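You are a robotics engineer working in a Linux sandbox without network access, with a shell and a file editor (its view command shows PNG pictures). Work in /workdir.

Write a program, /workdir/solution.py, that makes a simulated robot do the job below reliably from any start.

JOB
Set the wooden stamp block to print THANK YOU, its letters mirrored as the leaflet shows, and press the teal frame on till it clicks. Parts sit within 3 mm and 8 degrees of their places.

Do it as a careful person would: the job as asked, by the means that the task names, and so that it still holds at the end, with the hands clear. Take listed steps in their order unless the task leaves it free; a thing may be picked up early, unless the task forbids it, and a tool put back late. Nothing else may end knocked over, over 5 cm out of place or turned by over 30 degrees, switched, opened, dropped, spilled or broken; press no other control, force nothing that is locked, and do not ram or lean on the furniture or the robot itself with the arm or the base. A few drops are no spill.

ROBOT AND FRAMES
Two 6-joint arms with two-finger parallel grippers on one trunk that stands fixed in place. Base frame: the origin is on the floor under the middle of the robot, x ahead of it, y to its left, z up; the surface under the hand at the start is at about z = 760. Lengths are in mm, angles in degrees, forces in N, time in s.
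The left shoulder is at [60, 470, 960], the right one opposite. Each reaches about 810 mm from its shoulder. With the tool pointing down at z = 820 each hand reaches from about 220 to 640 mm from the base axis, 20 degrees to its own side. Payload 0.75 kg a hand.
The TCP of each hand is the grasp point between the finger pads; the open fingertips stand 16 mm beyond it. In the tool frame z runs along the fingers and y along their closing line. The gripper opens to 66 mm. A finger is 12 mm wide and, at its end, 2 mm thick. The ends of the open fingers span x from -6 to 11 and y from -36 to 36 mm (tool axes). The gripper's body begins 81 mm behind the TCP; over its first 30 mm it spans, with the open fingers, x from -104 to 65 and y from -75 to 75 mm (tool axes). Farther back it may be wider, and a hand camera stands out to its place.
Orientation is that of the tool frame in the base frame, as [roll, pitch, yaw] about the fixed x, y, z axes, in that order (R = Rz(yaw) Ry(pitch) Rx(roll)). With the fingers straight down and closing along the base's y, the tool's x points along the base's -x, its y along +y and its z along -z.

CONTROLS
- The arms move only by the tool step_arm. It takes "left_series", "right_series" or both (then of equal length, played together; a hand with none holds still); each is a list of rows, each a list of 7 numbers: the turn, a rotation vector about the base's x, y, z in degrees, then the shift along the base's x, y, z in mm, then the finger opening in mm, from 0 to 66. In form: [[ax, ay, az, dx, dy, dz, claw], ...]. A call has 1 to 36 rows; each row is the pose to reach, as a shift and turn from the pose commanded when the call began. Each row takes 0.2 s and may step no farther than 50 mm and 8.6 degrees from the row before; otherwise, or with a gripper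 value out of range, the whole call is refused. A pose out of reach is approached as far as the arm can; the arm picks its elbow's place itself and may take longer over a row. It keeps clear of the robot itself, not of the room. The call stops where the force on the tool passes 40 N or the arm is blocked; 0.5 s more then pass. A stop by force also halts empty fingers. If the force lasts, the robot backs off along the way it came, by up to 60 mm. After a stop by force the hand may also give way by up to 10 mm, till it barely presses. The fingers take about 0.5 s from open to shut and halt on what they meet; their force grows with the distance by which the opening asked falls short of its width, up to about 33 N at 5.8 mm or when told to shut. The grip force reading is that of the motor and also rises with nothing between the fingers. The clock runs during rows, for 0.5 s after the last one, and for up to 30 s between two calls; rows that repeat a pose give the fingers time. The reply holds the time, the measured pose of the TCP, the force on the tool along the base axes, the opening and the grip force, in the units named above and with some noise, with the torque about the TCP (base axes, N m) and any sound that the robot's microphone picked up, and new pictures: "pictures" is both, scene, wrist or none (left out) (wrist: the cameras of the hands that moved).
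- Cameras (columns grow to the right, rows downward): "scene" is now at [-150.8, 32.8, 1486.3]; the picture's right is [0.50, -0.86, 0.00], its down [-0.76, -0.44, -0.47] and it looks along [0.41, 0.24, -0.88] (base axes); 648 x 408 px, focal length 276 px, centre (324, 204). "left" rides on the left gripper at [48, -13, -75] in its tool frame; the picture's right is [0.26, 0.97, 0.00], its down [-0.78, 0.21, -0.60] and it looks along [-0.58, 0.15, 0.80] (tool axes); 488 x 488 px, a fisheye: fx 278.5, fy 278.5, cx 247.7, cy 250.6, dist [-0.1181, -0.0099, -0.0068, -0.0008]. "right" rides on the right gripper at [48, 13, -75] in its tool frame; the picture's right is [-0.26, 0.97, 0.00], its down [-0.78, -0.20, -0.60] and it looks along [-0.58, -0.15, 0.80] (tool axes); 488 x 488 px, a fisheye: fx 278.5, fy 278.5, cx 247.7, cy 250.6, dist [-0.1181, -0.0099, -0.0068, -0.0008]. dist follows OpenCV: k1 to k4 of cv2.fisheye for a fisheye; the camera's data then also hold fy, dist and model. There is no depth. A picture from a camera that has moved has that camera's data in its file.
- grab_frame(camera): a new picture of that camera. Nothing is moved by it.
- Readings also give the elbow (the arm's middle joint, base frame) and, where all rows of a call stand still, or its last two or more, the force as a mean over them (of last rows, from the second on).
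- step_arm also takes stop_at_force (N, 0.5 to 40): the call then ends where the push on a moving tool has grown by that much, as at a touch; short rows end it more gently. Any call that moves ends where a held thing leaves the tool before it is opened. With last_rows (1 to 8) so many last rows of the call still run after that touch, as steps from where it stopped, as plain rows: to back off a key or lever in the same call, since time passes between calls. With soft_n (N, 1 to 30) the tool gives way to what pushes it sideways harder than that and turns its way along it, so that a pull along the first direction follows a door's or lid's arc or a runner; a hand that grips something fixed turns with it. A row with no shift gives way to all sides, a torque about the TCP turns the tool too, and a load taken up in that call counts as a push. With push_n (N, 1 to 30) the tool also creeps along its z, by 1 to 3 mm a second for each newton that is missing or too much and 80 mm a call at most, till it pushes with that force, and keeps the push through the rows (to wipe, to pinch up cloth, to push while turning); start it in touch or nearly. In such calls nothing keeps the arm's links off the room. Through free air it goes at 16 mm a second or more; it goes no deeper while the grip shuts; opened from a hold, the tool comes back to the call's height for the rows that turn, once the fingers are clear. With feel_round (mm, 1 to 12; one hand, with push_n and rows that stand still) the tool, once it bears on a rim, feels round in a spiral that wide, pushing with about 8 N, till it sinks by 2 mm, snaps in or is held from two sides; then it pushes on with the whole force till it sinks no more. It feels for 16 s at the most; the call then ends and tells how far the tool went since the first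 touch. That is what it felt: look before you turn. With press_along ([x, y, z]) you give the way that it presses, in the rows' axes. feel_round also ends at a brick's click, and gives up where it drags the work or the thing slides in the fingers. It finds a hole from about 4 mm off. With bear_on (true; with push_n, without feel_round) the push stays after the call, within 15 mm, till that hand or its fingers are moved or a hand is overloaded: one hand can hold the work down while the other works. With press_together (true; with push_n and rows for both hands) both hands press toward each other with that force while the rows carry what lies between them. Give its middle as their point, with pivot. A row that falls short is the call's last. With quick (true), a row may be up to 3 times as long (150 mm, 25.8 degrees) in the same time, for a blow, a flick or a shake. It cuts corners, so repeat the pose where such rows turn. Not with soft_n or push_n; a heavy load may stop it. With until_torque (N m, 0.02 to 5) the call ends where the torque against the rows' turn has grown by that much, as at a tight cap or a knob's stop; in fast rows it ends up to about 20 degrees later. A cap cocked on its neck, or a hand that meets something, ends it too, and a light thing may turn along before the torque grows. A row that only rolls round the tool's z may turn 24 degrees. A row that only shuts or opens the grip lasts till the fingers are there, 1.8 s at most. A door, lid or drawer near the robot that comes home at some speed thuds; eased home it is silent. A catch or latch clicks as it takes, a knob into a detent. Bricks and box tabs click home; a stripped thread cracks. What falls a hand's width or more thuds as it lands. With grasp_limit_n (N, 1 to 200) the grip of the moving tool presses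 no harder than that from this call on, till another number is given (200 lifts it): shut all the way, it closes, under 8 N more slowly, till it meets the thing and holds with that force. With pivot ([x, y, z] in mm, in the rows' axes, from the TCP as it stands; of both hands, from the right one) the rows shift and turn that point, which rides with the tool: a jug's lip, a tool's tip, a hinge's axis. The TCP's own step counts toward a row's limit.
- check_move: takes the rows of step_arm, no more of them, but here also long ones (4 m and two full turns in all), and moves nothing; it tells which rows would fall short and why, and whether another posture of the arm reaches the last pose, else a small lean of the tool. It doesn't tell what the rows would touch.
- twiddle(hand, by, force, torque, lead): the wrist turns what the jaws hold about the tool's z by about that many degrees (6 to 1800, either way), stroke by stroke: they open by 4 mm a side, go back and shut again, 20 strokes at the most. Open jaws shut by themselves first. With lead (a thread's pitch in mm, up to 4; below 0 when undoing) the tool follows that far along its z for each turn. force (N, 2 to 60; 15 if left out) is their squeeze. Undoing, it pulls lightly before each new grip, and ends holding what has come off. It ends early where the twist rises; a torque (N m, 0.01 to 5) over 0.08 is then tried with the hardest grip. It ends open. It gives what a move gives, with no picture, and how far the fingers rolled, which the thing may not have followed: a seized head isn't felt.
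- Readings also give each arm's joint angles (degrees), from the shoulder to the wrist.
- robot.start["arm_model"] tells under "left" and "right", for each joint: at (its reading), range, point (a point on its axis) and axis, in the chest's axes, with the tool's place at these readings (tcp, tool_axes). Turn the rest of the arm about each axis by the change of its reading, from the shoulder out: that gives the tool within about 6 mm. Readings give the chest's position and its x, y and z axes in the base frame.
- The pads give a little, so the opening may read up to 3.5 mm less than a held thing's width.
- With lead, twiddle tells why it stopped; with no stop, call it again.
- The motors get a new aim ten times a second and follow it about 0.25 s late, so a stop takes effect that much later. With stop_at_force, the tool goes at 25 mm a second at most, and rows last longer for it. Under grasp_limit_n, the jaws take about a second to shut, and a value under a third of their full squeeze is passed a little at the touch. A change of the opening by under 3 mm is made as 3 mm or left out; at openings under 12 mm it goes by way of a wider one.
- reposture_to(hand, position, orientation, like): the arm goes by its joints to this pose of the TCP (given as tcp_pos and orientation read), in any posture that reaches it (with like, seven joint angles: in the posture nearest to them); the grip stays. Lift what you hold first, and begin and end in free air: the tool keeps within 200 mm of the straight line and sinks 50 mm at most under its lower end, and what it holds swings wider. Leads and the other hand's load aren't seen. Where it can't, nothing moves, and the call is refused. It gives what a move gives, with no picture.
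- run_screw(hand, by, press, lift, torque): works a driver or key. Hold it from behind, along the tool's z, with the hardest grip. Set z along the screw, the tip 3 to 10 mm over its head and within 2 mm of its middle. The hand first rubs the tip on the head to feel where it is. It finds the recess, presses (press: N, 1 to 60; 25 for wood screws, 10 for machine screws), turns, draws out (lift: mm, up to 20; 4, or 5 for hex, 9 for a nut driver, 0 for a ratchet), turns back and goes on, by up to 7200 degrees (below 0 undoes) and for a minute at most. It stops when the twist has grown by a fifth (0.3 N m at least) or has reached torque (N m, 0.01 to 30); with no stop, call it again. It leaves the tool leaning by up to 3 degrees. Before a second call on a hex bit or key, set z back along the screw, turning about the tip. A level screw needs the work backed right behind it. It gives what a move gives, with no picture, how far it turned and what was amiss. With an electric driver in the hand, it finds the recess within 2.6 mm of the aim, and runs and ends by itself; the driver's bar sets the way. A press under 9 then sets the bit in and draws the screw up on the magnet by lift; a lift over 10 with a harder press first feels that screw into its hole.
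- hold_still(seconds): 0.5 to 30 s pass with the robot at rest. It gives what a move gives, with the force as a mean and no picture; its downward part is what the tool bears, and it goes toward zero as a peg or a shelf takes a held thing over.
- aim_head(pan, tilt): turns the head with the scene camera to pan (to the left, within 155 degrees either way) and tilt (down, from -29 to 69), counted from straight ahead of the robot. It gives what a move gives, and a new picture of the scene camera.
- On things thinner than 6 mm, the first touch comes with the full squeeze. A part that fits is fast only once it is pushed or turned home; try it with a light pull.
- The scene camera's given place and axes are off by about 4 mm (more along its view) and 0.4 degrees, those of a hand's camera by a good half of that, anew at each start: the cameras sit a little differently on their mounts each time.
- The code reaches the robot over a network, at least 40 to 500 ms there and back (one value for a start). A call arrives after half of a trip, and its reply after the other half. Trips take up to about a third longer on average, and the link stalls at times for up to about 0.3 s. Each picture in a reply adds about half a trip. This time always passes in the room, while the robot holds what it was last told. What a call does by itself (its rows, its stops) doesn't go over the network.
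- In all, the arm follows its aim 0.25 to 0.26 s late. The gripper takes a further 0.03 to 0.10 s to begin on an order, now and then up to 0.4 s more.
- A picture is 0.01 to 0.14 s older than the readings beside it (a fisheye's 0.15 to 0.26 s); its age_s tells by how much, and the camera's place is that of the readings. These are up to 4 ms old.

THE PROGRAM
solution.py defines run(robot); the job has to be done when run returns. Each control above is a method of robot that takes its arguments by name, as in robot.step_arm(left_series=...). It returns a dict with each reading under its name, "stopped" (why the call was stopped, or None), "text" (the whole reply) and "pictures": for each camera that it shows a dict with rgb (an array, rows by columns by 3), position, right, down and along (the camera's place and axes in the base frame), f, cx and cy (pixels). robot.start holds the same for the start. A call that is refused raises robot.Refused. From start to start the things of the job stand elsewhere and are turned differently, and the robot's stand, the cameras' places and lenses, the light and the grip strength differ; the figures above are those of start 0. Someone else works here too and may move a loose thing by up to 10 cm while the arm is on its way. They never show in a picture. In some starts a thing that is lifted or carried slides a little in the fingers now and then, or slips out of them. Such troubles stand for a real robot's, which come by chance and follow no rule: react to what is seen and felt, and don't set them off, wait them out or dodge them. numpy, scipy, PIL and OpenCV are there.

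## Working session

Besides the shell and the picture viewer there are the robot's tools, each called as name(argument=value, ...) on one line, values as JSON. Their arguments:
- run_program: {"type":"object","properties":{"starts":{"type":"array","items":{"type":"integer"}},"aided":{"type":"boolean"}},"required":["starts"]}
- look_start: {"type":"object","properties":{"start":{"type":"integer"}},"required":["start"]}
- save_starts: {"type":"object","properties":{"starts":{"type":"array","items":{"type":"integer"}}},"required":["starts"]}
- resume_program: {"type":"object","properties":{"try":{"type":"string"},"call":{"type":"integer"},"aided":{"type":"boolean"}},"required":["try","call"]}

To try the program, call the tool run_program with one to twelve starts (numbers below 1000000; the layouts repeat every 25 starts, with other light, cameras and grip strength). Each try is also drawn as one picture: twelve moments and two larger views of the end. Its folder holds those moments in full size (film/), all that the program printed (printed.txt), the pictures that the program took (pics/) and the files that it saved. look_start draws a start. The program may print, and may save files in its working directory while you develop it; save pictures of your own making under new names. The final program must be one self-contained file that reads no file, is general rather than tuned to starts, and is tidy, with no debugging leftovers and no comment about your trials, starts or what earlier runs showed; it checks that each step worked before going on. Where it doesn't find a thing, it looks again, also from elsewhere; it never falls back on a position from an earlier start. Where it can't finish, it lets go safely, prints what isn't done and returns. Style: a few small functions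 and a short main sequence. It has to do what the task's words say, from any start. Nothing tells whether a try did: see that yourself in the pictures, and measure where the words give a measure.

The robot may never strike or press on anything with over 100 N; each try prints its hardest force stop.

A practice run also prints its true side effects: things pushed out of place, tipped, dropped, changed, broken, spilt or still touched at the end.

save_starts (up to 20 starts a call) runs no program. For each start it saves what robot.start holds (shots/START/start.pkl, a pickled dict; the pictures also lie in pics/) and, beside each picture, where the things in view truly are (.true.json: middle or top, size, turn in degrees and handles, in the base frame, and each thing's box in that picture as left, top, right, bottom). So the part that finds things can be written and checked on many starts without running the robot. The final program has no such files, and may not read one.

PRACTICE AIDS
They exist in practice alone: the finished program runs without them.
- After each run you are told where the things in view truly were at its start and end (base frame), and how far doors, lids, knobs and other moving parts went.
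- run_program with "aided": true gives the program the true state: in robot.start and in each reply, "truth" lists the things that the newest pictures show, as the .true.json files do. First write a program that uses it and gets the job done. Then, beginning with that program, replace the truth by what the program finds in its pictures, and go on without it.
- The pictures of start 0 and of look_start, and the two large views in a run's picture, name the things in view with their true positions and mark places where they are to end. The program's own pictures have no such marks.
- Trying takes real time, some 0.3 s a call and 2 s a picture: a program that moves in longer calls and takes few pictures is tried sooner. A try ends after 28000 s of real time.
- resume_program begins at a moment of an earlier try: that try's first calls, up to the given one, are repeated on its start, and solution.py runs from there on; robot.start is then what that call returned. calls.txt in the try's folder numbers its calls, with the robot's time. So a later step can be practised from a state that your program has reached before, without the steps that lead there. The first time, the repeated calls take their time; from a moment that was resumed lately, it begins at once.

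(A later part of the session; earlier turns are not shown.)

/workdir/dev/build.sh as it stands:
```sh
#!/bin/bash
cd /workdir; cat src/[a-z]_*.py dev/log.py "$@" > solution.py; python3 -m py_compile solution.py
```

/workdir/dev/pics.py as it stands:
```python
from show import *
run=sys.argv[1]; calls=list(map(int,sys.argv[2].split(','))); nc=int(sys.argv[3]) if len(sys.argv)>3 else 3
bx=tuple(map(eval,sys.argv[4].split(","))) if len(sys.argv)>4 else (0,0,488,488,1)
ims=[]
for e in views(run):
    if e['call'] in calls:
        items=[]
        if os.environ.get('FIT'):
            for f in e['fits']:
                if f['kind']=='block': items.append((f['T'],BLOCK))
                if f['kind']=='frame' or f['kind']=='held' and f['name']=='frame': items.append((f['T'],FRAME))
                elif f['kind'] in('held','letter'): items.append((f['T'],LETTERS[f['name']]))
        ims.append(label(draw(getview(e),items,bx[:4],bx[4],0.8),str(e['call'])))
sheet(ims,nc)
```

resume_program(try="019_start23", call=357)

```text
start 23: the program ran to its end; ended at 1195 s after 289 calls; force stops 0; side effects: none; picture: runs/029_start23/film.png
truly, at the start (base frame, mm): wooden stamp block middle [445.0, 86.0, 772.0], turned -106.0 degrees; letter a block middle [474.0, -73.0, 776.0], turned -94.0 degrees; letter h block middle [471.0, -121.0, 776.0], turned -94.0 degrees; letter k block middle [468.0, -169.0, 776.0], turned -94.0 degrees; letter n block middle [465.0, -217.0, 776.0], turned -94.0 degrees; letter o block middle [425.0, -70.0, 776.0], turned -94.0 degrees; letter t block middle [421.0, -118.0, 776.0], turned -94.0 degrees; letter u block middle [418.0, -166.0, 776.0], turned -94.0 degrees; letter y block middle [415.0, -214.0, 776.0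], turned -94.0 degrees; teal keeper frame middle [457.0, 252.0, 772.0], turned 111.0 degrees; green type tray middle [445.0, -144.0, 765.0], turned -94.0 degrees; scalloped lunch box front wall middle [363.0, -552.0, 913.0], turned to 71.9 degrees (shut 0.0, open 90.0); scalloped lunch box right front flap middle [272.0, -587.0, 899.0], turned to 82.6 degrees (shut 0.0, open 90.0)
truly, at the end (base frame, mm): wooden stamp block middle [454.0, 84.0, 772.0], turned -105.0 degrees; letter a block middle [479.0, 77.0, 790.0], turned -105.0 degrees; letter h block middle [474.0, 57.0, 790.0], turned -105.0 degrees; letter k block middle [490.0, 118.0, 790.0], turned -105.0 degrees; letter n block middle [485.0, 98.0, 790.0], turned -105.0 degrees; letter o block middle [429.0, 91.0, 790.0], turned -105.0 degrees; letter t block middle [468.0, 37.0, 790.0], turned -105.0 degrees; letter u block middle [435.0, 111.0, 790.0], turned -105.0 degrees; letter y block middle [424.0, 71.0, 790.0], turned -105.0 degrees; teal keeper frame middle [454.0, 84.0, 788.0], turned 75.0 degrees; green type tray middle [445.0, -143.0, 765.0], turned -94.0 degrees; scalloped lunch box front wall middle [363.0, -552.0, 913.0], turned to 71.9 degrees (shut 0.0, open 90.0); scalloped lunch box right front flap middle [272.0, -587.0, 899.0], turned to 82.6 degrees (shut 0.0, open 90.0); scalloped lunch box left front flap middle [457.0, -579.0, 900.0], turned to 82.5 degrees (shut 0.0, open 90.0); scalloped lunch box middle [365.0, -603.0, 820.0], turned -178.0 degrees; scalloped lunch box right wall middle [265.0, -629.0, 845.0], turned to 69.4 degrees (shut 0.0, open 90.0)
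truly, parts that move: scalloped lunch box front wall turns from 0 (shut) to 90 (open) degrees: 71.9 at the start, 71.9 to 71.9 on the way, 71.9 at the end; scalloped lunch box right front flap turns from 0 (shut) to 90 (open) degrees: 82.6 at the start, 82.6 to 82.6 on the way, 82.6 at the end; scalloped lunch box left front flap turns from 0 (shut) to 90 (open) degrees: 82.5 at the start, 82.5 to 82.5 on the way, 82.5 at the end; scalloped lunch box right wall turns from 0 (shut) to 90 (open) degrees: 69.4 at the start, 69.4 to 69.4 on the way, 69.4 at the end; scalloped lunch box left wall turns from 0 (shut) to 90 (open) degrees: 69 at the start, 69 to 69 on the way, 69 at the end
drop (-60, -8, 10) 18
   25 frame was not where it had been
  picked 33 -84 0 9 | 3 -18 15 tilt 19
drop (-80, -10, 20) 61
   68 frame was not where it had been
  picked 76 -83 -13 7 | 2 -18 23 tilt 18
drop (-100, -15, 30) 104
   111 frame was not where it had been
  picked 119 -89 -17 8 | 3 -19 31 tilt 19
drop (-45, -5, 5) 146
   154 frame was not where it had been
  picked 162 -60 -2 13 | 5 -20 15 tilt 21
drop (-85, 0, 90) 189
   197 frame was not where it had been
  picked 208 -80 11 6 | -19 -16 86 tilt 23
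drop (0, -65, 0) 235
  picked 248 10 -57 3 | 14 1 -1 tilt 14
True
cpu 28
```

```bash
cd /workdir; dev/build.sh; tail -3 solution.py
```

```text
    try: _run(Spy(robot))
    except Exception: print(traceback.format_exc()[-700:])
    finally: pickle.dump(LOG, open('log.pkl', 'wb')); print('cpu', round(time.process_time()))
```

run_program(starts=[119,120,205,306,307,308,309,310,311,312,313,314])

```text
start 119: the program ran to its end; ended at 651 s after 379 calls; force stops 0; side effects: none; picture: runs/030_start119/film.png
truly, at the start (base frame, mm): wooden stamp block middle [400.0, 163.0, 772.0], turned 153.0 degrees; letter a block middle [470.0, 22.0, 776.0], turned -90.0 degrees; letter h block middle [470.0, -26.0, 776.0], turned -90.0 degrees; letter k block middle [470.0, -74.0, 776.0], turned -90.0 degrees; letter n block middle [470.0, -122.0, 776.0], turned -90.0 degrees; letter o block middle [420.0, 22.0, 776.0], turned -90.0 degrees; letter t block middle [420.0, -26.0, 776.0], turned -90.0 degrees; letter u block middle [420.0, -74.0, 776.0], turned -90.0 degrees; letter y block middle [420.0, -122.0, 776.0], turned -90.0 degrees; teal keeper frame middle [387.0, 368.0, 770.0], turned 135.0 degrees; green type tray middle [445.0, -50.0, 765.0], turned -90.0 degrees; scalloped lunch box front wall middle [363.0, -452.0, 913.0], turned to 71.9 degrees (shut 0.0, open 90.0); scalloped lunch box right front flap middle [272.0, -487.0, 899.0], turned to 82.6 degrees (shut 0.0, open 90.0); scalloped lunch box left front flap middle [457.0, -479.0, 900.0], turned to 82.5 degrees (shut 0.0, open 90.0); scalloped lunch box middle [365.0, -503.0, 820.0], turned -178.0 degrees; scalloped lunch box right wall middle [265.0, -529.0, 845.0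], turned to 69.4 degrees (shut 0.0, open 90.0)
truly, at the end (base frame, mm): wooden stamp block middle [400.0, 164.0, 772.0], turned 152.0 degrees; letter a block middle [412.0, 187.0, 790.0], turned -27.0 degrees; letter h block middle [430.0, 177.0, 790.0], turned -28.0 degrees; letter k block middle [375.0, 206.0, 790.0], turned -28.0 degrees; letter n block middle [393.0, 197.0, 790.0], turned -27.0 degrees; letter o block middle [387.0, 141.0, 790.0], turned -28.0 degrees; letter t block middle [449.0, 167.0, 790.0], turned -28.0 degrees; letter u block middle [369.0, 150.0, 790.0], turned -28.0 degrees; letter y block middle [406.0, 131.0, 790.0], turned -28.0 degrees; teal keeper frame middle [400.0, 164.0, 788.0], turned 152.0 degrees; scalloped lunch box front wall middle [363.0, -452.0, 913.0], turned to 71.9 degrees (shut 0.0, open 90.0); scalloped lunch box right front flap middle [272.0, -487.0, 899.0], turned to 82.6 degrees (shut 0.0, open 90.0); scalloped lunch box middle [365.0, -503.0, 820.0], turned -178.0 degrees; scalloped lunch box right wall middle [265.0, -529.0, 845.0], turned to 69.4 degrees (shut 0.0, open 90.0); scalloped lunch box left wall middle [468.0, -521.0, 845.0], turned to 69.0 degrees (shut 0.0, open 90.0); green type tray middle [445.0, -50.0, 765.0], turned -90.0 degrees
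truly, parts that move: scalloped lunch box front wall turns from 0 (shut) to 90 (open) degrees: 71.9 at the start, 71.9 to 71.9 on the way, 71.9 at the end; scalloped lunch box right front flap turns from 0 (shut) to 90 (open) degrees: 82.6 at the start, 82.6 to 82.6 on the way, 82.6 at the end; scalloped lunch box left front flap turns from 0 (shut) to 90 (open) degrees: 82.5 at the start, 82.5 to 82.5 on the way, 82.5 at the end; scalloped lunch box right wall turns from 0 (shut) to 90 (open) degrees: 69.4 at the start, 69.4 to 69.4 on the way, 69.4 at the end; scalloped lunch box left wall turns from 0 (shut) to 90 (open) degrees: 69 at the start, 69 to 69 on the way, 69 at the end
The frame has clicked home.
cpu 12

start 120: the program ran to its end; ended at 835 s after 446 calls; force stops 0; side effects: none; picture: runs/030_start120/film.png
truly, at the start (base frame, mm): wooden stamp block middle [476.0, 155.0, 772.0], turned 33.0 degrees; letter a block middle [470.0, 22.0, 776.0], turned -90.0 degrees; letter h block middle [470.0, -26.0, 776.0], turned -90.0 degrees; letter k block middle [470.0, -74.0, 776.0], turned -90.0 degrees; letter n block middle [470.0, -122.0, 776.0], turned -90.0 degrees; letter o block middle [420.0, 22.0, 776.0], turned -90.0 degrees; letter t block middle [420.0, -26.0, 776.0], turned -90.0 degrees; letter u block middle [420.0, -74.0, 776.0], turned -90.0 degrees; letter y block middle [420.0, -122.0, 776.0], turned -90.0 degrees; teal keeper frame middle [453.0, 406.0, 772.0], turned -112.0 degrees; green type tray middle [445.0, -50.0, 765.0], turned -90.0 degrees; scalloped lunch box front wall middle [363.0, -452.0, 913.0], turned to 71.9 degrees (shut 0.0, open 90.0); scalloped lunch box right front flap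 middle [272.0, -487.0, 899.0], turned to 82.6 degrees (shut 0.0, open 90.0); scalloped lunch box left front flap middle [456.0, -479.0, 900.0], turned to 82.5 degrees (shut 0.0, open 90.0); scalloped lunch box middle [365.0, -503.0, 820.0], turned -178.0 degrees; scalloped lunch box right wall middle [265.0, -529.0, 845.0], turned to 69.4 degrees (shut 0.0, open 90.0)
truly, at the end (base frame, mm): wooden stamp block middle [479.0, 156.0, 772.0], turned 31.0 degrees; letter a block middle [465.0, 179.0, 790.0], turned 31.0 degrees; letter k block middle [429.0, 157.0, 790.0], turned 31.0 degrees; letter n block middle [447.0, 168.0, 790.0], turned 31.0 degrees; letter o block middle [492.0, 134.0, 790.0], turned 31.0 degrees; letter t block middle [501.0, 200.0, 790.0], turned 31.0 degrees; letter u block middle [474.0, 123.0, 790.0], turned 32.0 degrees; teal keeper frame middle [479.0, 156.0, 788.0], turned 31.0 degrees; scalloped lunch box front wall middle [363.0, -452.0, 913.0], turned to 71.9 degrees (shut 0.0, open 90.0); scalloped lunch box right front flap middle [272.0, -487.0, 899.0], turned to 82.6 degrees (shut 0.0, open 90.0); scalloped lunch box middle [365.0, -503.0, 820.0], turned -178.0 degrees; scalloped lunch box right wall middle [265.0, -529.0, 845.0], turned to 69.4 degrees (shut 0.0, open 90.0); green type tray middle [445.0, -50.0, 765.0], turned -90.0 degrees; rubber stamp middle [605.0, -395.0, 799.0], turned -82.0 degrees; ink pad middle [620.0, -515.0, 768.0], turned -86.0 degrees
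truly, parts that move: scalloped lunch box front wall turns from 0 (shut) to 90 (open) degrees: 71.9 at the start, 71.9 to 71.9 on the way, 71.9 at the end; scalloped lunch box right front flap turns from 0 (shut) to 90 (open) degrees: 82.6 at the start, 82.6 to 82.6 on the way, 82.6 at the end; scalloped lunch box left front flap turns from 0 (shut) to 90 (open) degrees: 82.5 at the start, 82.5 to 82.5 on the way, 82.5 at the end; scalloped lunch box right wall turns from 0 (shut) to 90 (open) degrees: 69.4 at the start, 69.4 to 69.4 on the way, 69.4 at the end; scalloped lunch box left wall turns from 0 (shut) to 90 (open) degrees: 69 at the start, 69 to 69 on the way, 69 at the end
Mishap: H was not where it had been.
The frame has clicked home.
cpu 15

start 205: the program ran to its end; ended at 722 s after 398 calls; force stops 0; side effects: none; picture: runs/030_start205/film.png
truly, at the start (base frame, mm): wooden stamp block middle [408.0, 168.0, 772.0], turned 66.0 degrees; letter a block middle [470.0, 22.0, 776.0], turned -90.0 degrees; letter h block middle [470.0, -26.0, 776.0], turned -90.0 degrees; letter k block middle [470.0, -74.0, 776.0], turned -90.0 degrees; letter n block middle [470.0, -122.0, 776.0], turned -90.0 degrees; letter o block middle [420.0, 22.0, 776.0], turned -90.0 degrees; letter t block middle [420.0, -26.0, 776.0], turned -90.0 degrees; letter u block middle [420.0, -74.0, 776.0], turned -90.0 degrees; letter y block middle [420.0, -122.0, 776.0], turned -90.0 degrees; teal keeper frame middle [464.0, 351.0, 772.0], turned 86.0 degrees; green type tray middle [445.0, -50.0, 765.0], turned -90.0 degrees; scalloped lunch box front wall middle [363.0, -452.0, 913.0], turned to 71.9 degrees (shut 0.0, open 90.0); scalloped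 lunch box right front flap middle [272.0, -487.0, 899.0], turned to 82.6 degrees (shut 0.0, open 90.0); scalloped lunch box left front flap middle [457.0, -479.0, 900.0], turned to 82.5 degrees (shut 0.0, open 90.0); scalloped lunch box middle [365.0, -503.0, 820.0], turned -178.0 degrees; scalloped lunch box right wall middle [265.0, -529.0, 845.0], turned to 69.4 degrees (shut 0.0, open 90.0)
truly, at the end (base frame, mm): wooden stamp block middle [409.0, 166.0, 772.0], turned 65.0 degrees; letter a block middle [432.0, 155.0, 790.0], turned -116.0 degrees; letter h block middle [423.0, 136.0, 790.0], turned -115.0 degrees; letter k block middle [450.0, 193.0, 790.0], turned -115.0 degrees; letter n block middle [441.0, 174.0, 790.0], turned -115.0 degrees; letter o block middle [386.0, 178.0, 790.0], turned -115.0 degrees; letter t block middle [414.0, 117.0, 790.0], turned -115.0 degrees; letter u block middle [395.0, 196.0, 790.0], turned -116.0 degrees; letter y block middle [377.0, 158.0, 790.0], turned -115.0 degrees; teal keeper frame middle [409.0, 166.0, 788.0], turned 65.0 degrees; scalloped lunch box front wall middle [363.0, -452.0, 913.0], turned to 71.9 degrees (shut 0.0, open 90.0); scalloped lunch box right front flap middle [272.0, -487.0, 899.0], turned to 82.6 degrees (shut 0.0, open 90.0); scalloped lunch box middle [365.0, -503.0, 820.0], turned -178.0 degrees; scalloped lunch box right wall middle [265.0, -529.0, 845.0], turned to 69.4 degrees (shut 0.0, open 90.0); scalloped lunch box left wall middle [468.0, -521.0, 845.0], turned to 69.0 degrees (shut 0.0, open 90.0); green type tray middle [445.0, -50.0, 765.0], turned -90.0 degrees
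truly, parts that move: scalloped lunch box front wall turns from 0 (shut) to 90 (open) degrees: 71.9 at the start, 71.9 to 71.9 on the way, 71.9 at the end; scalloped lunch box right front flap turns from 0 (shut) to 90 (open) degrees: 82.6 at the start, 82.6 to 82.6 on the way, 82.6 at the end; scalloped lunch box left front flap turns from 0 (shut) to 90 (open) degrees: 82.5 at the start, 82.5 to 82.5 on the way, 82.5 at the end; scalloped lunch box right wall turns from 0 (shut) to 90 (open) degrees: 69.4 at the start, 69.4 to 69.4 on the way, 69.4 at the end; scalloped lunch box left wall turns from 0 (shut) to 90 (open) degrees: 69 at the start, 69 to 69 on the way, 69 at the end
Mishap: A was not where it had been.
The frame has clicked home.
cpu 13

start 306: the program ran to its end; ended at 962 s after 512 calls; force stops 0; side effects: none; picture: runs/030_start306/film.png
truly, at the start (base frame, mm): wooden stamp block middle [395.0, 145.0, 772.0], turned -11.0 degrees; letter a block middle [470.0, 22.0, 776.0], turned -90.0 degrees; letter h block middle [470.0, -26.0, 776.0], turned -90.0 degrees; letter k block middle [470.0, -74.0, 776.0], turned -90.0 degrees; letter n block middle [470.0, -122.0, 776.0], turned -90.0 degrees; letter o block middle [420.0, 22.0, 776.0], turned -90.0 degrees; letter t block middle [420.0, -26.0, 776.0], turned -90.0 degrees; letter u block middle [420.0, -74.0, 776.0], turned -90.0 degrees; letter y block middle [420.0, -122.0, 776.0], turned -90.0 degrees; teal keeper frame middle [492.0, 437.0, 773.0], turned 45.0 degrees; green type tray middle [445.0, -50.0, 765.0], turned -90.0 degrees; scalloped lunch box front wall middle [363.0, -452.0, 913.0], turned to 71.9 degrees (shut 0.0, open 90.0); scalloped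 lunch box right front flap middle [272.0, -487.0, 899.0], turned to 82.6 degrees (shut 0.0, open 90.0)
truly, at the end (base frame, mm): wooden stamp block middle [394.0, 143.0, 772.0], turned -11.0 degrees; letter a block middle [399.0, 168.0, 790.0], turned -11.0 degrees; letter k block middle [357.0, 176.0, 790.0], turned -11.0 degrees; letter n block middle [378.0, 173.0, 790.0], turned -11.0 degrees; letter o block middle [389.0, 118.0, 790.0], turned -11.0 degrees; letter t block middle [440.0, 161.0, 790.0], turned -11.0 degrees; letter u block middle [369.0, 122.0, 790.0], turned -11.0 degrees; letter y block middle [410.0, 114.0, 790.0], turned -11.0 degrees; teal keeper frame middle [394.0, 143.0, 788.0], turned -11.0 degrees; scalloped lunch box front wall middle [363.0, -452.0, 913.0], turned to 71.9 degrees (shut 0.0, open 90.0); scalloped lunch box right front flap middle [272.0, -487.0, 899.0], turned to 82.6 degrees (shut 0.0, open 90.0); scalloped lunch box middle [365.0, -503.0, 820.0], turned -178.0 degrees; scalloped lunch box right wall middle [265.0, -529.0, 845.0], turned to 69.4 degrees (shut 0.0, open 90.0); scalloped lunch box left wall middle [468.0, -521.0, 845.0], turned to 69.0 degrees (shut 0.0, open 90.0); green type tray middle [445.0, -50.0, 765.0], turned -90.0 degrees; rubber stamp middle [605.0, -395.0, 799.0], turned -82.0 degrees
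truly, parts that move: scalloped lunch box front wall turns from 0 (shut) to 90 (open) degrees: 71.9 at the start, 71.9 to 71.9 on the way, 71.9 at the end; scalloped lunch box right front flap turns from 0 (shut) to 90 (open) degrees: 82.6 at the start, 82.6 to 82.6 on the way, 82.6 at the end; scalloped lunch box left front flap turns from 0 (shut) to 90 (open) degrees: 82.5 at the start, 82.5 to 82.5 on the way, 82.5 at the end; scalloped lunch box right wall turns from 0 (shut) to 90 (open) degrees: 69.4 at the start, 69.4 to 69.4 on the way, 69.4 at the end; scalloped lunch box left wall turns from 0 (shut) to 90 (open) degrees: 69 at the start, 69 to 69 on the way, 69 at the end
Mishap: N does not sit in its pocket.
Mishap: N has slid in the fingers.
Mishap: N does not sit in its pocket.
Mishap: N does not go into its pocket.
The frame has clicked home.
cpu 17

start 307: the program ran to its end; ended at 759 s after 436 calls; force stops 0; side effects: none; picture: runs/030_start307/film.png
truly, at the start (base frame, mm): wooden stamp block middle [408.0, 178.0, 772.0], turned 134.0 degrees; letter a block middle [470.0, 17.0, 776.0], turned -91.0 degrees; letter h block middle [469.0, -31.0, 776.0], turned -91.0 degrees; letter k block middle [468.0, -79.0, 776.0], turned -91.0 degrees; letter n block middle [466.0, -127.0, 776.0], turned -91.0 degrees; letter o block middle [420.0, 18.0, 776.0], turned -91.0 degrees; letter t block middle [419.0, -30.0, 776.0], turned -91.0 degrees; letter u block middle [418.0, -78.0, 776.0], turned -91.0 degrees; letter y block middle [416.0, -126.0, 776.0], turned -91.0 degrees; teal keeper frame middle [472.0, 395.0, 773.0], turned -170.0 degrees; green type tray middle [443.0, -54.0, 765.0], turned -91.0 degrees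; scalloped lunch box front wall middle [363.0, -452.0, 913.0], turned to 71.9 degrees (shut 0.0, open 90.0); scalloped lunch box right front flap middle [272.0, -487.0, 899.0], turned to 82.6 degrees (shut 0.0, open 90.0); scalloped lunch box left front flap middle [457.0, -479.0, 900.0], turned to 82.5 degrees (shut 0.0, open 90.0); scalloped lunch box middle [365.0, -503.0, 820.0], turned -178.0 degrees; scalloped lunch box right wall middle [265.0, -529.0, 845.0], turned to 69.4 degrees (shut 0.0, open 90.0)
truly, at the end (base frame, mm): wooden stamp block middle [411.0, 181.0, 772.0], turned 133.0 degrees; letter a block middle [431.0, 199.0, 790.0], turned -47.0 degrees; letter k block middle [402.0, 229.0, 790.0], turned -47.0 degrees; letter n block middle [416.0, 215.0, 790.0], turned -47.0 degrees; letter o block middle [393.0, 163.0, 790.0], turned -47.0 degrees; letter t block middle [459.0, 168.0, 790.0], turned -48.0 degrees; letter u block middle [378.0, 179.0, 790.0], turned -47.0 degrees; letter y block middle [407.0, 148.0, 790.0], turned -47.0 degrees; teal keeper frame middle [411.0, 181.0, 788.0], turned 133.0 degrees; scalloped lunch box front wall middle [363.0, -452.0, 913.0], turned to 71.9 degrees (shut 0.0, open 90.0); scalloped lunch box right front flap middle [272.0, -487.0, 899.0], turned to 82.6 degrees (shut 0.0, open 90.0); scalloped lunch box left front flap middle [457.0, -479.0, 900.0], turned to 82.5 degrees (shut 0.0, open 90.0); scalloped lunch box middle [365.0, -503.0, 820.0], turned -178.0 degrees; scalloped lunch box right wall middle [265.0, -529.0, 845.0], turned to 69.4 degrees (shut 0.0, open 90.0); scalloped lunch box left wall middle [468.0, -521.0, 845.0], turned to 69.0 degrees (shut 0.0, open 90.0); green type tray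 middle [443.0, -54.0, 765.0], turned -91.0 degrees
truly, parts that move: scalloped lunch box front wall turns from 0 (shut) to 90 (open) degrees: 71.9 at the start, 71.9 to 71.9 on the way, 71.9 at the end; scalloped lunch box right front flap turns from 0 (shut) to 90 (open) degrees: 82.6 at the start, 82.6 to 82.6 on the way, 82.6 at the end; scalloped lunch box left front flap turns from 0 (shut) to 90 (open) degrees: 82.5 at the start, 82.5 to 82.5 on the way, 82.5 at the end; scalloped lunch box right wall turns from 0 (shut) to 90 (open) degrees: 69.4 at the start, 69.4 to 69.4 on the way, 69.4 at the end; scalloped lunch box left wall turns from 0 (shut) to 90 (open) degrees: 69 at the start, 69 to 69 on the way, 69 at the end
The frame has clicked home.
cpu 17

start 308: the program ran to its end; ended at 678 s after 388 calls; force stops 0; side effects: none; picture: runs/030_start308/film.png
truly, at the start (base frame, mm): wooden stamp block middle [399.0, 169.0, 772.0], turned 145.0 degrees; letter a block middle [470.0, 22.0, 776.0], turned -90.0 degrees; letter h block middle [470.0, -26.0, 776.0], turned -90.0 degrees; letter k block middle [470.0, -74.0, 776.0], turned -90.0 degrees; letter n block middle [470.0, -122.0, 776.0], turned -90.0 degrees; letter o block middle [420.0, 22.0, 776.0], turned -90.0 degrees; letter t block middle [420.0, -26.0, 776.0], turned -90.0 degrees; letter u block middle [420.0, -74.0, 776.0], turned -90.0 degrees; letter y block middle [420.0, -122.0, 776.0], turned -90.0 degrees; teal keeper frame middle [470.0, 415.0, 773.0], turned -55.0 degrees; green type tray middle [445.0, -50.0, 765.0], turned -90.0 degrees; scalloped lunch box front wall middle [363.0, -452.0, 913.0], turned to 71.9 degrees (shut 0.0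, open 90.0); scalloped lunch box right front flap middle [272.0, -487.0, 899.0], turned to 82.6 degrees (shut 0.0, open 90.0); scalloped lunch box left front flap middle [457.0, -479.0, 900.0], turned to 82.5 degrees (shut 0.0, open 90.0); scalloped lunch box middle [365.0, -503.0, 820.0], turned -178.0 degrees; scalloped lunch box right wall middle [265.0, -529.0, 845.0], turned to 69.4 degrees (shut 0.0, open 90.0)
truly, at the end (base frame, mm): wooden stamp block middle [399.0, 168.0, 772.0], turned 145.0 degrees; letter a block middle [414.0, 190.0, 790.0], turned -35.0 degrees; letter h block middle [431.0, 178.0, 790.0], turned -35.0 degrees; letter k block middle [380.0, 214.0, 790.0], turned -35.0 degrees; letter n block middle [397.0, 202.0, 790.0], turned -35.0 degrees; letter o block middle [384.0, 147.0, 790.0], turned -35.0 degrees; letter t block middle [449.0, 165.0, 790.0], turned -35.0 degrees; letter u block middle [367.0, 159.0, 790.0], turned -35.0 degrees; letter y block middle [402.0, 135.0, 790.0], turned -35.0 degrees; teal keeper frame middle [399.0, 168.0, 788.0], turned -35.0 degrees; scalloped lunch box front wall middle [363.0, -452.0, 913.0], turned to 71.9 degrees (shut 0.0, open 90.0); scalloped lunch box right front flap middle [272.0, -487.0, 899.0], turned to 82.6 degrees (shut 0.0, open 90.0); scalloped lunch box middle [365.0, -503.0, 820.0], turned -178.0 degrees; scalloped lunch box right wall middle [265.0, -529.0, 845.0], turned to 69.4 degrees (shut 0.0, open 90.0); scalloped lunch box left wall middle [468.0, -521.0, 845.0], turned to 69.0 degrees (shut 0.0, open 90.0); green type tray middle [445.0, -50.0, 765.0], turned -90.0 degrees
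truly, parts that move: scalloped lunch box front wall turns from 0 (shut) to 90 (open) degrees: 71.9 at the start, 71.9 to 71.9 on the way, 71.9 at the end; scalloped lunch box right front flap turns from 0 (shut) to 90 (open) degrees: 82.6 at the start, 82.6 to 82.6 on the way, 82.6 at the end; scalloped lunch box left front flap turns from 0 (shut) to 90 (open) degrees: 82.5 at the start, 82.5 to 82.5 on the way, 82.5 at the end; scalloped lunch box right wall turns from 0 (shut) to 90 (open) degrees: 69.4 at the start, 69.4 to 69.4 on the way, 69.4 at the end; scalloped lunch box left wall turns from 0 (shut) to 90 (open) degrees: 69 at the start, 69 to 69 on the way, 69 at the end
The frame has clicked home.
cpu 12

start 309: the program ran to its end; ended at 944 s after 467 calls; force stops 0; side effects: none; picture: runs/030_start309/film.png
truly, at the start (base frame, mm): wooden stamp block middle [475.0, 196.0, 772.0], turned -139.0 degrees; letter a block middle [473.0, 20.0, 776.0], turned -97.0 degrees; letter h block middle [468.0, -28.0, 776.0], turned -97.0 degrees; letter k block middle [462.0, -76.0, 776.0], turned -97.0 degrees; letter n block middle [457.0, -124.0, 776.0], turned -97.0 degrees; letter o block middle [423.0, 25.0, 776.0], turned -97.0 degrees; letter t block middle [418.0, -22.0, 776.0], turned -97.0 degrees; letter u block middle [412.0, -70.0, 776.0], turned -97.0 degrees; letter y block middle [407.0, -118.0, 776.0], turned -97.0 degrees; teal keeper frame middle [382.0, 397.0, 770.0], turned 97.0 degrees; green type tray middle [440.0, -49.0, 765.0], turned -97.0 degrees; scalloped lunch box front wall middle [363.0, -452.0, 913.0], turned to 71.9 degrees (shut 0.0, open 90.0); scalloped lunch box right front flap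 middle [272.0, -487.0, 899.0], turned to 82.6 degrees (shut 0.0, open 90.0); scalloped lunch box left front flap middle [457.0, -479.0, 900.0], turned to 82.5 degrees (shut 0.0, open 90.0); scalloped lunch box middle [365.0, -503.0, 820.0], turned -178.0 degrees; scalloped lunch box right wall middle [265.0, -529.0, 845.0], turned to 69.4 degrees (shut 0.0, open 90.0)
truly, at the end (base frame, mm): wooden stamp block middle [455.0, 191.0, 772.0], turned -141.0 degrees; letter a block middle [438.0, 211.0, 790.0], turned 39.0 degrees; letter h block middle [455.0, 224.0, 790.0], turned 39.0 degrees; letter k block middle [406.0, 185.0, 790.0], turned 39.0 degrees; letter n block middle [422.0, 198.0, 790.0], turned 39.0 degrees; letter o block middle [471.0, 171.0, 790.0], turned 39.0 degrees; letter t block middle [471.0, 237.0, 790.0], turned 39.0 degrees; letter u block middle [455.0, 158.0, 790.0], turned 39.0 degrees; letter y block middle [487.0, 184.0, 790.0], turned 39.0 degrees; teal keeper frame middle [455.0, 191.0, 788.0], turned -141.0 degrees; scalloped lunch box front wall middle [363.0, -452.0, 913.0], turned to 71.9 degrees (shut 0.0, open 90.0); scalloped lunch box right front flap middle [272.0, -487.0, 899.0], turned to 82.6 degrees (shut 0.0, open 90.0); scalloped lunch box middle [365.0, -503.0, 820.0], turned -178.0 degrees; scalloped lunch box right wall middle [265.0, -529.0, 845.0], turned to 69.4 degrees (shut 0.0, open 90.0); scalloped lunch box left wall middle [468.0, -521.0, 845.0], turned to 69.0 degrees (shut 0.0, open 90.0); green type tray middle [440.0, -49.0, 765.0], turned -97.0 degrees
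truly, parts that move: scalloped lunch box front wall turns from 0 (shut) to 90 (open) degrees: 71.9 at the start, 71.9 to 71.9 on the way, 71.9 at the end; scalloped lunch box right front flap turns from 0 (shut) to 90 (open) degrees: 82.6 at the start, 82.6 to 82.6 on the way, 82.6 at the end; scalloped lunch box left front flap turns from 0 (shut) to 90 (open) degrees: 82.5 at the start, 82.5 to 82.5 on the way, 82.5 at the end; scalloped lunch box right wall turns from 0 (shut) to 90 (open) degrees: 69.4 at the start, 69.4 to 69.4 on the way, 69.4 at the end; scalloped lunch box left wall turns from 0 (shut) to 90 (open) degrees: 69 at the start, 69 to 69 on the way, 69 at the end
Mishap: a place is out of the left arm's reach.
Mishap: A was not where it had been.
The frame has clicked home.
cpu 15

start 310: the program ran to its end; ended at 954 s after 433 calls; force stops 0; side effects: none; picture: runs/030_start310/film.png
truly, at the start (base frame, mm): wooden stamp block middle [442.0, 142.0, 772.0], turned 21.0 degrees; letter a block middle [470.0, 22.0, 776.0], turned -90.0 degrees; letter h block middle [470.0, -26.0, 776.0], turned -90.0 degrees; letter k block middle [470.0, -74.0, 776.0], turned -90.0 degrees; letter n block middle [470.0, -122.0, 776.0], turned -90.0 degrees; letter o block middle [420.0, 22.0, 776.0], turned -90.0 degrees; letter t block middle [420.0, -26.0, 776.0], turned -90.0 degrees; letter u block middle [420.0, -74.0, 776.0], turned -90.0 degrees; letter y block middle [420.0, -122.0, 776.0], turned -90.0 degrees; teal keeper frame middle [383.0, 368.0, 770.0], turned -120.0 degrees; green type tray middle [445.0, -50.0, 765.0], turned -90.0 degrees; scalloped lunch box front wall middle [363.0, -452.0, 913.0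], turned to 71.9 degrees (shut 0.0, open 90.0); scalloped lunch box right front flap middle [272.0, -487.0, 899.0], turned to 82.6 degrees (shut 0.0, open 90.0); scalloped lunch box middle [365.0, -503.0, 820.0], turned -178.0 degrees; scalloped lunch box right wall middle [265.0, -529.0, 845.0], turned to 69.4 degrees (shut 0.0, open 90.0)
truly, at the end (base frame, mm): wooden stamp block middle [435.0, 142.0, 772.0], turned 19.0 degrees; letter a block middle [427.0, 167.0, 790.0], turned 20.0 degrees; letter h block middle [446.0, 173.0, 790.0], turned 20.0 degrees; letter k block middle [387.0, 152.0, 790.0], turned 19.0 degrees; letter n block middle [407.0, 159.0, 790.0], turned 19.0 degrees; letter o block middle [444.0, 117.0, 790.0], turned 19.0 degrees; letter t block middle [466.0, 180.0, 790.0], turned 20.0 degrees; letter u block middle [424.0, 110.0, 790.0], turned 19.0 degrees; letter y block middle [464.0, 124.0, 790.0], turned 19.0 degrees; teal keeper frame middle [435.0, 142.0, 788.0], turned 19.0 degrees; scalloped lunch box front wall middle [363.0, -452.0, 913.0], turned to 71.9 degrees (shut 0.0, open 90.0); scalloped lunch box right front flap middle [272.0, -487.0, 899.0], turned to 82.6 degrees (shut 0.0, open 90.0); scalloped lunch box middle [365.0, -503.0, 820.0], turned -178.0 degrees; scalloped lunch box right wall middle [265.0, -529.0, 845.0], turned to 69.4 degrees (shut 0.0, open 90.0); green type tray middle [445.0, -50.0, 765.0], turned -90.0 degrees; rubber stamp middle [605.0, -395.0, 799.0], turned -82.0 degrees
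truly, parts that move: scalloped lunch box front wall turns from 0 (shut) to 90 (open) degrees: 71.9 at the start, 71.9 to 71.9 on the way, 71.9 at the end; scalloped lunch box right front flap turns from 0 (shut) to 90 (open) degrees: 82.6 at the start, 82.6 to 82.6 on the way, 82.6 at the end; scalloped lunch box right wall turns from 0 (shut) to 90 (open) degrees: 69.4 at the start, 69.4 to 69.4 on the way, 69.4 at the end; scalloped lunch box left front flap turns from 0 (shut) to 90 (open) degrees: 82.5 at the start, 82.5 to 82.5 on the way, 82.5 at the end; scalloped lunch box left wall turns from 0 (shut) to 90 (open) degrees: 69 at the start, 69 to 69 on the way, 69 at the end; scalloped lunch box back wall turns from 0 (shut) to 90 (open) degrees: 57.3 at the start, 57.3 to 57.3 on the way, 57.3 at the end
The frame has clicked home.
cpu 14

start 311: the program ran to its end; ended at 739 s after 393 calls; force stops 0; side effects: none; picture: runs/030_start311/film.png
truly, at the start (base frame, mm): wooden stamp block middle [489.0, 150.0, 772.0], turned 138.0 degrees; letter a block middle [470.0, 19.0, 776.0], turned -91.0 degrees; letter h block middle [469.0, -29.0, 776.0], turned -91.0 degrees; letter k block middle [469.0, -77.0, 776.0], turned -91.0 degrees; letter n block middle [468.0, -125.0, 776.0], turned -91.0 degrees; letter o block middle [420.0, 20.0, 776.0], turned -91.0 degrees; letter t block middle [419.0, -28.0, 776.0], turned -91.0 degrees; letter u block middle [419.0, -76.0, 776.0], turned -91.0 degrees; letter y block middle [418.0, -124.0, 776.0], turned -91.0 degrees; teal keeper frame middle [486.0, 404.0, 773.0], turned -164.0 degrees; green type tray middle [444.0, -53.0, 765.0], turned -91.0 degrees; scalloped lunch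 box front wall middle [363.0, -452.0, 913.0], turned to 71.9 degrees (shut 0.0, open 90.0); scalloped lunch box right front flap middle [272.0, -487.0, 899.0], turned to 82.6 degrees (shut 0.0, open 90.0)
truly, at the end (base frame, mm): wooden stamp block middle [486.0, 150.0, 772.0], turned 137.0 degrees; letter a block middle [504.0, 169.0, 790.0], turned -43.0 degrees; letter h block middle [519.0, 155.0, 790.0], turned -43.0 degrees; letter k block middle [473.0, 198.0, 790.0], turned -43.0 degrees; letter n block middle [488.0, 183.0, 790.0], turned -43.0 degrees; letter o block middle [468.0, 131.0, 790.0], turned -43.0 degrees; letter t block middle [534.0, 141.0, 790.0], turned -43.0 degrees; letter u block middle [453.0, 145.0, 790.0], turned -43.0 degrees; letter y block middle [483.0, 117.0, 790.0], turned -43.0 degrees; teal keeper frame middle [486.0, 150.0, 788.0], turned 137.0 degrees; scalloped lunch box front wall middle [363.0, -452.0, 913.0], turned to 71.9 degrees (shut 0.0, open 90.0); scalloped lunch box right front flap middle [272.0, -487.0, 899.0], turned to 82.6 degrees (shut 0.0, open 90.0); scalloped lunch box middle [365.0, -503.0, 820.0], turned -178.0 degrees; scalloped lunch box right wall middle [265.0, -529.0, 845.0], turned to 69.4 degrees (shut 0.0, open 90.0); scalloped lunch box left wall middle [468.0, -521.0, 845.0], turned to 69.0 degrees (shut 0.0, open 90.0); green type tray middle [444.0, -49.0, 765.0], turned -91.0 degrees
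truly, parts that move: scalloped lunch box front wall turns from 0 (shut) to 90 (open) degrees: 71.9 at the start, 71.9 to 71.9 on the way, 71.9 at the end; scalloped lunch box right front flap turns from 0 (shut) to 90 (open) degrees: 82.6 at the start, 82.6 to 82.6 on the way, 82.6 at the end; scalloped lunch box left front flap turns from 0 (shut) to 90 (open) degrees: 82.5 at the start, 82.5 to 82.5 on the way, 82.5 at the end; scalloped lunch box right wall turns from 0 (shut) to 90 (open) degrees: 69.4 at the start, 69.4 to 69.4 on the way, 69.4 at the end; scalloped lunch box left wall turns from 0 (shut) to 90 (open) degrees: 69 at the start, 69 to 69 on the way, 69 at the end
The frame has clicked home.
cpu 13

start 312: the program ran to its end; ended at 841 s after 437 calls; force stops 0; side effects: none; picture: runs/030_start312/film.png
truly, at the start (base frame, mm): wooden stamp block middle [460.0, 148.0, 772.0], turned -160.0 degrees; letter a block middle [470.0, 22.0, 776.0], turned -90.0 degrees; letter h block middle [470.0, -26.0, 776.0], turned -90.0 degrees; letter k block middle [470.0, -74.0, 776.0], turned -90.0 degrees; letter n block middle [470.0, -122.0, 776.0], turned -90.0 degrees; letter o block middle [420.0, 22.0, 776.0], turned -90.0 degrees; letter t block middle [420.0, -26.0, 776.0], turned -90.0 degrees; letter u block middle [420.0, -74.0, 776.0], turned -90.0 degrees; letter y block middle [420.0, -122.0, 776.0], turned -90.0 degrees; teal keeper frame middle [434.0, 436.0, 772.0], turned -21.0 degrees; green type tray middle [445.0, -50.0, 765.0], turned -90.0 degrees; scalloped lunch box front wall middle [363.0, -452.0, 913.0], turned to 71.9 degrees (shut 0.0, open 90.0); scalloped lunch box right front flap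 middle [272.0, -487.0, 899.0], turned to 82.6 degrees (shut 0.0, open 90.0); scalloped lunch box left front flap middle [457.0, -479.0, 900.0], turned to 82.5 degrees (shut 0.0, open 90.0); scalloped lunch box middle [365.0, -503.0, 820.0], turned -178.0 degrees; rubber stamp middle [605.0, -395.0, 799.0], turned -82.0 degrees
truly, at the end (base frame, mm): wooden stamp block middle [458.0, 154.0, 772.0], turned -160.0 degrees; letter a block middle [449.0, 178.0, 790.0], turned 20.0 degrees; letter h block middle [469.0, 186.0, 790.0], turned 20.0 degrees; letter k block middle [410.0, 164.0, 790.0], turned 20.0 degrees; letter n block middle [429.0, 171.0, 790.0], turned 20.0 degrees; letter o block middle [467.0, 129.0, 790.0], turned 20.0 degrees; letter t block middle [488.0, 193.0, 790.0], turned 20.0 degrees; letter u block middle [447.0, 122.0, 790.0], turned 20.0 degrees; teal keeper frame middle [458.0, 154.0, 788.0], turned 20.0 degrees; scalloped lunch box front wall middle [363.0, -452.0, 913.0], turned to 71.9 degrees (shut 0.0, open 90.0); scalloped lunch box right front flap middle [272.0, -487.0, 899.0], turned to 82.6 degrees (shut 0.0, open 90.0); scalloped lunch box middle [365.0, -503.0, 820.0], turned -178.0 degrees; scalloped lunch box right wall middle [265.0, -529.0, 845.0], turned to 69.4 degrees (shut 0.0, open 90.0); scalloped lunch box left wall middle [468.0, -521.0, 845.0], turned to 69.0 degrees (shut 0.0, open 90.0); green type tray middle [445.0, -50.0, 765.0], turned -90.0 degrees; rubber stamp middle [605.0, -395.0, 799.0], turned -82.0 degrees
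truly, parts that move: scalloped lunch box front wall turns from 0 (shut) to 90 (open) degrees: 71.9 at the start, 71.9 to 71.9 on the way, 71.9 at the end; scalloped lunch box right front flap turns from 0 (shut) to 90 (open) degrees: 82.6 at the start, 82.6 to 82.6 on the way, 82.6 at the end; scalloped lunch box left front flap turns from 0 (shut) to 90 (open) degrees: 82.5 at the start, 82.5 to 82.5 on the way, 82.5 at the end; scalloped lunch box right wall turns from 0 (shut) to 90 (open) degrees: 69.4 at the start, 69.4 to 69.4 on the way, 69.4 at the end; scalloped lunch box left wall turns from 0 (shut) to 90 (open) degrees: 69 at the start, 69 to 69 on the way, 69 at the end
The frame has clicked home.
cpu 17

start 313: the program ran to its end; ended at 702 s after 404 calls; force stops 0; side effects: none; picture: runs/030_start313/film.png
truly, at the start (base frame, mm): wooden stamp block middle [461.0, 176.0, 772.0], turned -151.0 degrees; letter a block middle [469.0, 30.0, 776.0], turned -89.0 degrees; letter h block middle [470.0, -18.0, 776.0], turned -89.0 degrees; letter k block middle [471.0, -66.0, 776.0], turned -89.0 degrees; letter n block middle [473.0, -114.0, 776.0], turned -89.0 degrees; letter o block middle [419.0, 28.0, 776.0], turned -89.0 degrees; letter t block middle [420.0, -20.0, 776.0], turned -89.0 degrees; letter u block middle [421.0, -68.0, 776.0], turned -89.0 degrees; letter y block middle [423.0, -116.0, 776.0], turned -89.0 degrees; teal keeper frame middle [465.0, 360.0, 773.0], turned 18.0 degrees; green type tray middle [446.0, -43.0, 765.0], turned -89.0 degrees; scalloped lunch box front wall middle [363.0, -452.0, 913.0], turned to 71.9 degrees (shut 0.0, open 90.0); scalloped lunch box right front flap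 middle [272.0, -487.0, 899.0], turned to 82.6 degrees (shut 0.0, open 90.0); scalloped lunch box left front flap middle [457.0, -479.0, 900.0], turned to 82.5 degrees (shut 0.0, open 90.0); scalloped lunch box middle [365.0, -503.0, 820.0], turned -178.0 degrees; scalloped lunch box right wall middle [265.0, -529.0, 845.0], turned to 69.4 degrees (shut 0.0, open 90.0)
truly, at the end (base frame, mm): wooden stamp block middle [461.0, 176.0, 772.0], turned -151.0 degrees; letter a block middle [448.0, 199.0, 790.0], turned 29.0 degrees; letter h block middle [466.0, 209.0, 790.0], turned 29.0 degrees; letter k block middle [411.0, 178.0, 790.0], turned 29.0 degrees; letter n block middle [430.0, 188.0, 790.0], turned 30.0 degrees; letter o block middle [473.0, 153.0, 790.0], turned 30.0 degrees; letter t block middle [484.0, 219.0, 790.0], turned 29.0 degrees; letter u block middle [455.0, 143.0, 790.0], turned 29.0 degrees; letter y block middle [491.0, 164.0, 790.0], turned 29.0 degrees; teal keeper frame middle [461.0, 176.0, 788.0], turned 29.0 degrees; scalloped lunch box front wall middle [363.0, -452.0, 913.0], turned to 71.9 degrees (shut 0.0, open 90.0); scalloped lunch box right front flap middle [272.0, -487.0, 899.0], turned to 82.6 degrees (shut 0.0, open 90.0); scalloped lunch box left front flap middle [457.0, -479.0, 900.0], turned to 82.5 degrees (shut 0.0, open 90.0); scalloped lunch box middle [365.0, -503.0, 820.0], turned -178.0 degrees; scalloped lunch box right wall middle [265.0, -529.0, 845.0], turned to 69.4 degrees (shut 0.0, open 90.0); scalloped lunch box left wall middle [468.0, -521.0, 845.0], turned to 69.0 degrees (shut 0.0, open 90.0)
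truly, parts that move: scalloped lunch box front wall turns from 0 (shut) to 90 (open) degrees: 71.9 at the start, 71.9 to 71.9 on the way, 71.9 at the end; scalloped lunch box right front flap turns from 0 (shut) to 90 (open) degrees: 82.6 at the start, 82.6 to 82.6 on the way, 82.6 at the end; scalloped lunch box left front flap turns from 0 (shut) to 90 (open) degrees: 82.5 at the start, 82.5 to 82.5 on the way, 82.5 at the end; scalloped lunch box right wall turns from 0 (shut) to 90 (open) degrees: 69.4 at the start, 69.4 to 69.4 on the way, 69.4 at the end; scalloped lunch box left wall turns from 0 (shut) to 90 (open) degrees: 69 at the start, 69 to 69 on the way, 69 at the end
The frame has clicked home.
cpu 13

start 314: the program ran to its end; ended at 792 s after 385 calls; force stops 0; side effects: none; picture: runs/030_start314/film.png
truly, at the start (base frame, mm): wooden stamp block middle [430.0, 100.0, 772.0], turned 28.0 degrees; letter a block middle [470.0, -28.0, 776.0], turned -90.0 degrees; letter h block middle [470.0, -76.0, 776.0], turned -90.0 degrees; letter k block middle [470.0, -124.0, 776.0], turned -90.0 degrees; letter n block middle [470.0, -172.0, 776.0], turned -90.0 degrees; letter o block middle [420.0, -28.0, 776.0], turned -90.0 degrees; letter t block middle [420.0, -76.0, 776.0], turned -90.0 degrees; letter u block middle [420.0, -124.0, 776.0], turned -90.0 degrees; letter y block middle [420.0, -172.0, 776.0], turned -90.0 degrees; teal keeper frame middle [369.0, 310.0, 770.0], turned 74.0 degrees; green type tray middle [445.0, -100.0, 765.0], turned -90.0 degrees; scalloped lunch box front wall middle [363.0, -502.0, 913.0], turned to 71.9 degrees (shut 0.0, open 90.0); scalloped lunch box right front flap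 middle [272.0, -537.0, 899.0], turned to 82.6 degrees (shut 0.0, open 90.0); scalloped lunch box left front flap middle [456.0, -529.0, 900.0], turned to 82.5 degrees (shut 0.0, open 90.0)
truly, at the end (base frame, mm): wooden stamp block middle [439.0, 96.0, 772.0], turned 26.0 degrees; letter a block middle [428.0, 120.0, 790.0], turned 26.0 degrees; letter h block middle [447.0, 129.0, 790.0], turned 26.0 degrees; letter k block middle [390.0, 101.0, 790.0], turned 26.0 degrees; letter n block middle [409.0, 110.0, 790.0], turned 26.0 degrees; letter o block middle [451.0, 73.0, 790.0], turned 26.0 degrees; letter t block middle [466.0, 138.0, 790.0], turned 26.0 degrees; letter u block middle [432.0, 63.0, 790.0], turned 26.0 degrees; letter y block middle [470.0, 82.0, 790.0], turned 26.0 degrees; teal keeper frame middle [439.0, 96.0, 788.0], turned -154.0 degrees; scalloped lunch box front wall middle [363.0, -502.0, 913.0], turned to 71.9 degrees (shut 0.0, open 90.0); scalloped lunch box right front flap middle [272.0, -537.0, 899.0], turned to 82.6 degrees (shut 0.0, open 90.0); green type tray middle [445.0, -100.0, 765.0], turned -90.0 degrees; scalloped lunch box middle [365.0, -553.0, 820.0], turned -178.0 degrees; scalloped lunch box right wall middle [265.0, -579.0, 845.0], turned to 69.4 degrees (shut 0.0, open 90.0); rubber stamp middle [605.0, -445.0, 799.0], turned -82.0 degrees
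truly, parts that move: scalloped lunch box front wall turns from 0 (shut) to 90 (open) degrees: 71.9 at the start, 71.9 to 71.9 on the way, 71.9 at the end; scalloped lunch box right front flap turns from 0 (shut) to 90 (open) degrees: 82.6 at the start, 82.6 to 82.6 on the way, 82.6 at the end; scalloped lunch box left front flap turns from 0 (shut) to 90 (open) degrees: 82.5 at the start, 82.5 to 82.5 on the way, 82.5 at the end; scalloped lunch box right wall turns from 0 (shut) to 90 (open) degrees: 69.4 at the start, 69.4 to 69.4 on the way, 69.4 at the end; scalloped lunch box left wall turns from 0 (shut) to 90 (open) degrees: 69 at the start, 69 to 69 on the way, 69 at the end
The frame has clicked home.
cpu 12
```

```bash
cd /workdir; python3 dev/show.py 030_start306 trouble | cut -c1-80; python3 dev/show.py 030_start306 trouble,letter,held,end,seated,extra 185 330 | awk '!/letter name=[^N]/' | uniq | cut -c1-135 | head -60
```

```text
198 trouble text=N does not sit in its pocket
210 trouble text=N has slid in the fingers
237 trouble text=N does not sit in its pocket
268 trouble text=N does not go into its pocket
189 held name=N share=0.53 T=[381.4 176.3 817.3  -1.1   2.5  -9.1] held=[ -2.0   0.3 -32.3  -1.4   2.8  -0.3]
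192 held name=N share=0.54 T=[380.1 176.2 795.8  -0.0  -0.3  -9.3] held=[ -2.1   0.2 -32.2  -1.4   2.7  -0.4]
194 end T=[ -0.4   0.5   1.2  -0.2  -0.3   0.2] force=12.9
195 held name=N share=0.61 T=[378.6 177.3 779.9  -0.7  -0.7  -8.6] held=[ -3.1  -0.1 -30.0  -1.8   2.2  -0.1]
195 end T=[ -1.4   0.4   3.5  -0.6  -0.7   0.7] force=12.9
198 seated name=N T=[  0.1   0.1  -0.0  -0.0   0.1  -0.8] share=0.1
198 trouble text=N does not sit in its pocket
201 letter name=N score=0.81 share=0.52 T=[379.2 177.3 783.0   9.0  -4.2 172.0]
203 letter name=N score=0.8 share=0.45 T=[380.4 176.3 780.5   9.6  -2.1 170.6]
210 held name=N share=0.32 T=[377.0 176.6 816.4   0.3   4.0  -9.3] held=[ -8.2   1.0 -35.3   0.5   4.4  -0.3]
210 trouble text=N has slid in the fingers
219 letter name=N score=0.94 share=0.61 T=[308.2 -11.2 756.3  -1.1   0.7  -8.4]
221 letter name=N score=0.95 share=0.67 T=[308.4 -10.7 756.4  -0.5   0.1  -8.7]
228 held name=N share=0.55 T=[381.5 177.3 816.9   0.1   2.6  -9.8] held=[ -3.0   0.8 -34.1   0.2   2.9  -0.5]
231 held name=N share=0.53 T=[379.8 176.6 793.3  -0.3  -0.1  -8.5] held=[ -3.0   0.8 -34.4  -0.1   3.0  -0.0]
233 end T=[ -0.8  -0.2   0.9  -0.2   0.1  -0.2] force=4.7
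234 held name=N share=0.61 T=[378.0 175.5 779.5  -0.9  -0.4  -9.0] held=[ -3.8   0.4 -32.1  -0.8   2.5   0.2]
234 end T=[ -1.6  -0.4   2.9  -1.0  -0.4   0.1] force=4.7
237 seated name=N T=[ -0.2   0.3  -0.1  -0.1  -0.1  -0.9] share=0.1
237 trouble text=N does not sit in its pocket
240 letter name=N score=0.84 share=0.48 T=[379.4 176.5 782.7   9.6  -4.0 171.8]
242 letter name=N score=0.79 share=0.43 T=[379.8 175.6 780.9   9.5  -1.6 170.9]
247 held name=N share=0.55 T=[374.8 175.9 818.0   4.5  16.8  -7.6] held=[-10.6  -0.2 -29.4   3.4  17.1   1.2]
251 held name=N share=0.51 T=[377.7 175.6 793.1  -0.3   0.3  -8.3] held=[-10.5  -2.1 -29.7   3.0  17.0   2.0]
253 end T=[  2.1  -1.1   8.0  -0.6  -0.7  -0.1] force=16.3
254 ['the left tool went since the first touch: [-0.9, -0.6, -0.3]']
255 held name=N share=0.53 T=[376.7 173.9 785.6   0.4   4.9 -10.0] held=[-14.3  -2.6 -26.7   3.6  23.4   3.0]
255 end T=[ -3.9   0.3   9.5   0.0   4.9  -0.8] force=9.6
258 held name=N share=0.55 T=[383.3 173.0 793.4  -1.1  -7.5 -10.2] held=[-10.7  -1.9 -28.4   3.2  15.6   1.9]
260 end T=[  3.5  -0.9   8.8  -0.5  -0.5   0.3] force=17.3
261 ['the left tool went since the first touch: [0.1, 0.1, 0.0]']
262 held name=N share=0.47 T=[384.4 170.9 785.0  -1.0  -0.3  -8.4] held=[-10.6  -1.9 -28.6   3.0  16.0   1.6]
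262 end T=[  4.3  -0.9   9.1  -1.3  -0.7   0.7] force=7.7
264 held name=N share=0.61 T=[381.3 173.3 795.6   0.3   0.2  -8.0] held=[-10.6  -1.2 -28.4   3.5  16.0   1.4]
266 end T=[  2.1  -0.6   9.5  -0.0  -0.3  -0.4] force=17.4
267 ['the left tool went since the first touch: [0.6, -0.1, -0.4]']
268 held name=N share=0.5 T=[382.9 171.0 784.9  -0.6  -1.3 -10.3] held=[-10.6  -2.2 -28.2   2.8  15.5   1.3]
268 end T=[  4.0  -0.9   9.1  -0.6  -1.2  -1.3] force=10.0
268 trouble text=N does not go into its pocket
279 letter name=N score=0.96 share=0.64 T=[315.8  -6.1 755.8   1.2   1.6 168.5]
281 letter name=N score=0.96 share=0.66 T=[316.1  -6.2 756.3   0.3  -0.7 168.3]
289 held name=N share=0.55 T=[380.8 171.5 820.1  -1.1   1.8  -9.2] held=[ -2.6   0.1 -31.6  -1.2   1.8   0.2]
292 held name=N share=0.55 T=[378.4 173.9 795.7   0.7  -0.6  -8.6] held=[ -2.8   0.5 -31.1  -0.4   1.7   0.3]
294 end T=[ -0.5   1.2   2.2   0.0  -0.1   0.0] force=6.6
295 held name=N share=0.56 T=[380.8 175.1 778.1  -0.0  -5.2  -9.8] held=[ -0.2   0.6 -31.7  -0.0  -3.4  -0.8]
295 end T=[  2.5   1.6   1.4   0.3  -5.3  -1.0] force=6.6
298 seated name=N T=[  0.0  -0.1  -0.1  -0.1  -0.2   0.6] share=0.75
```

```bash
cd /workdir; FIT=1 python3 dev/pics.py 030_start306 192,195,198,203,234,295 3 190,140,340,290,3
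```

```text
(no output)
```

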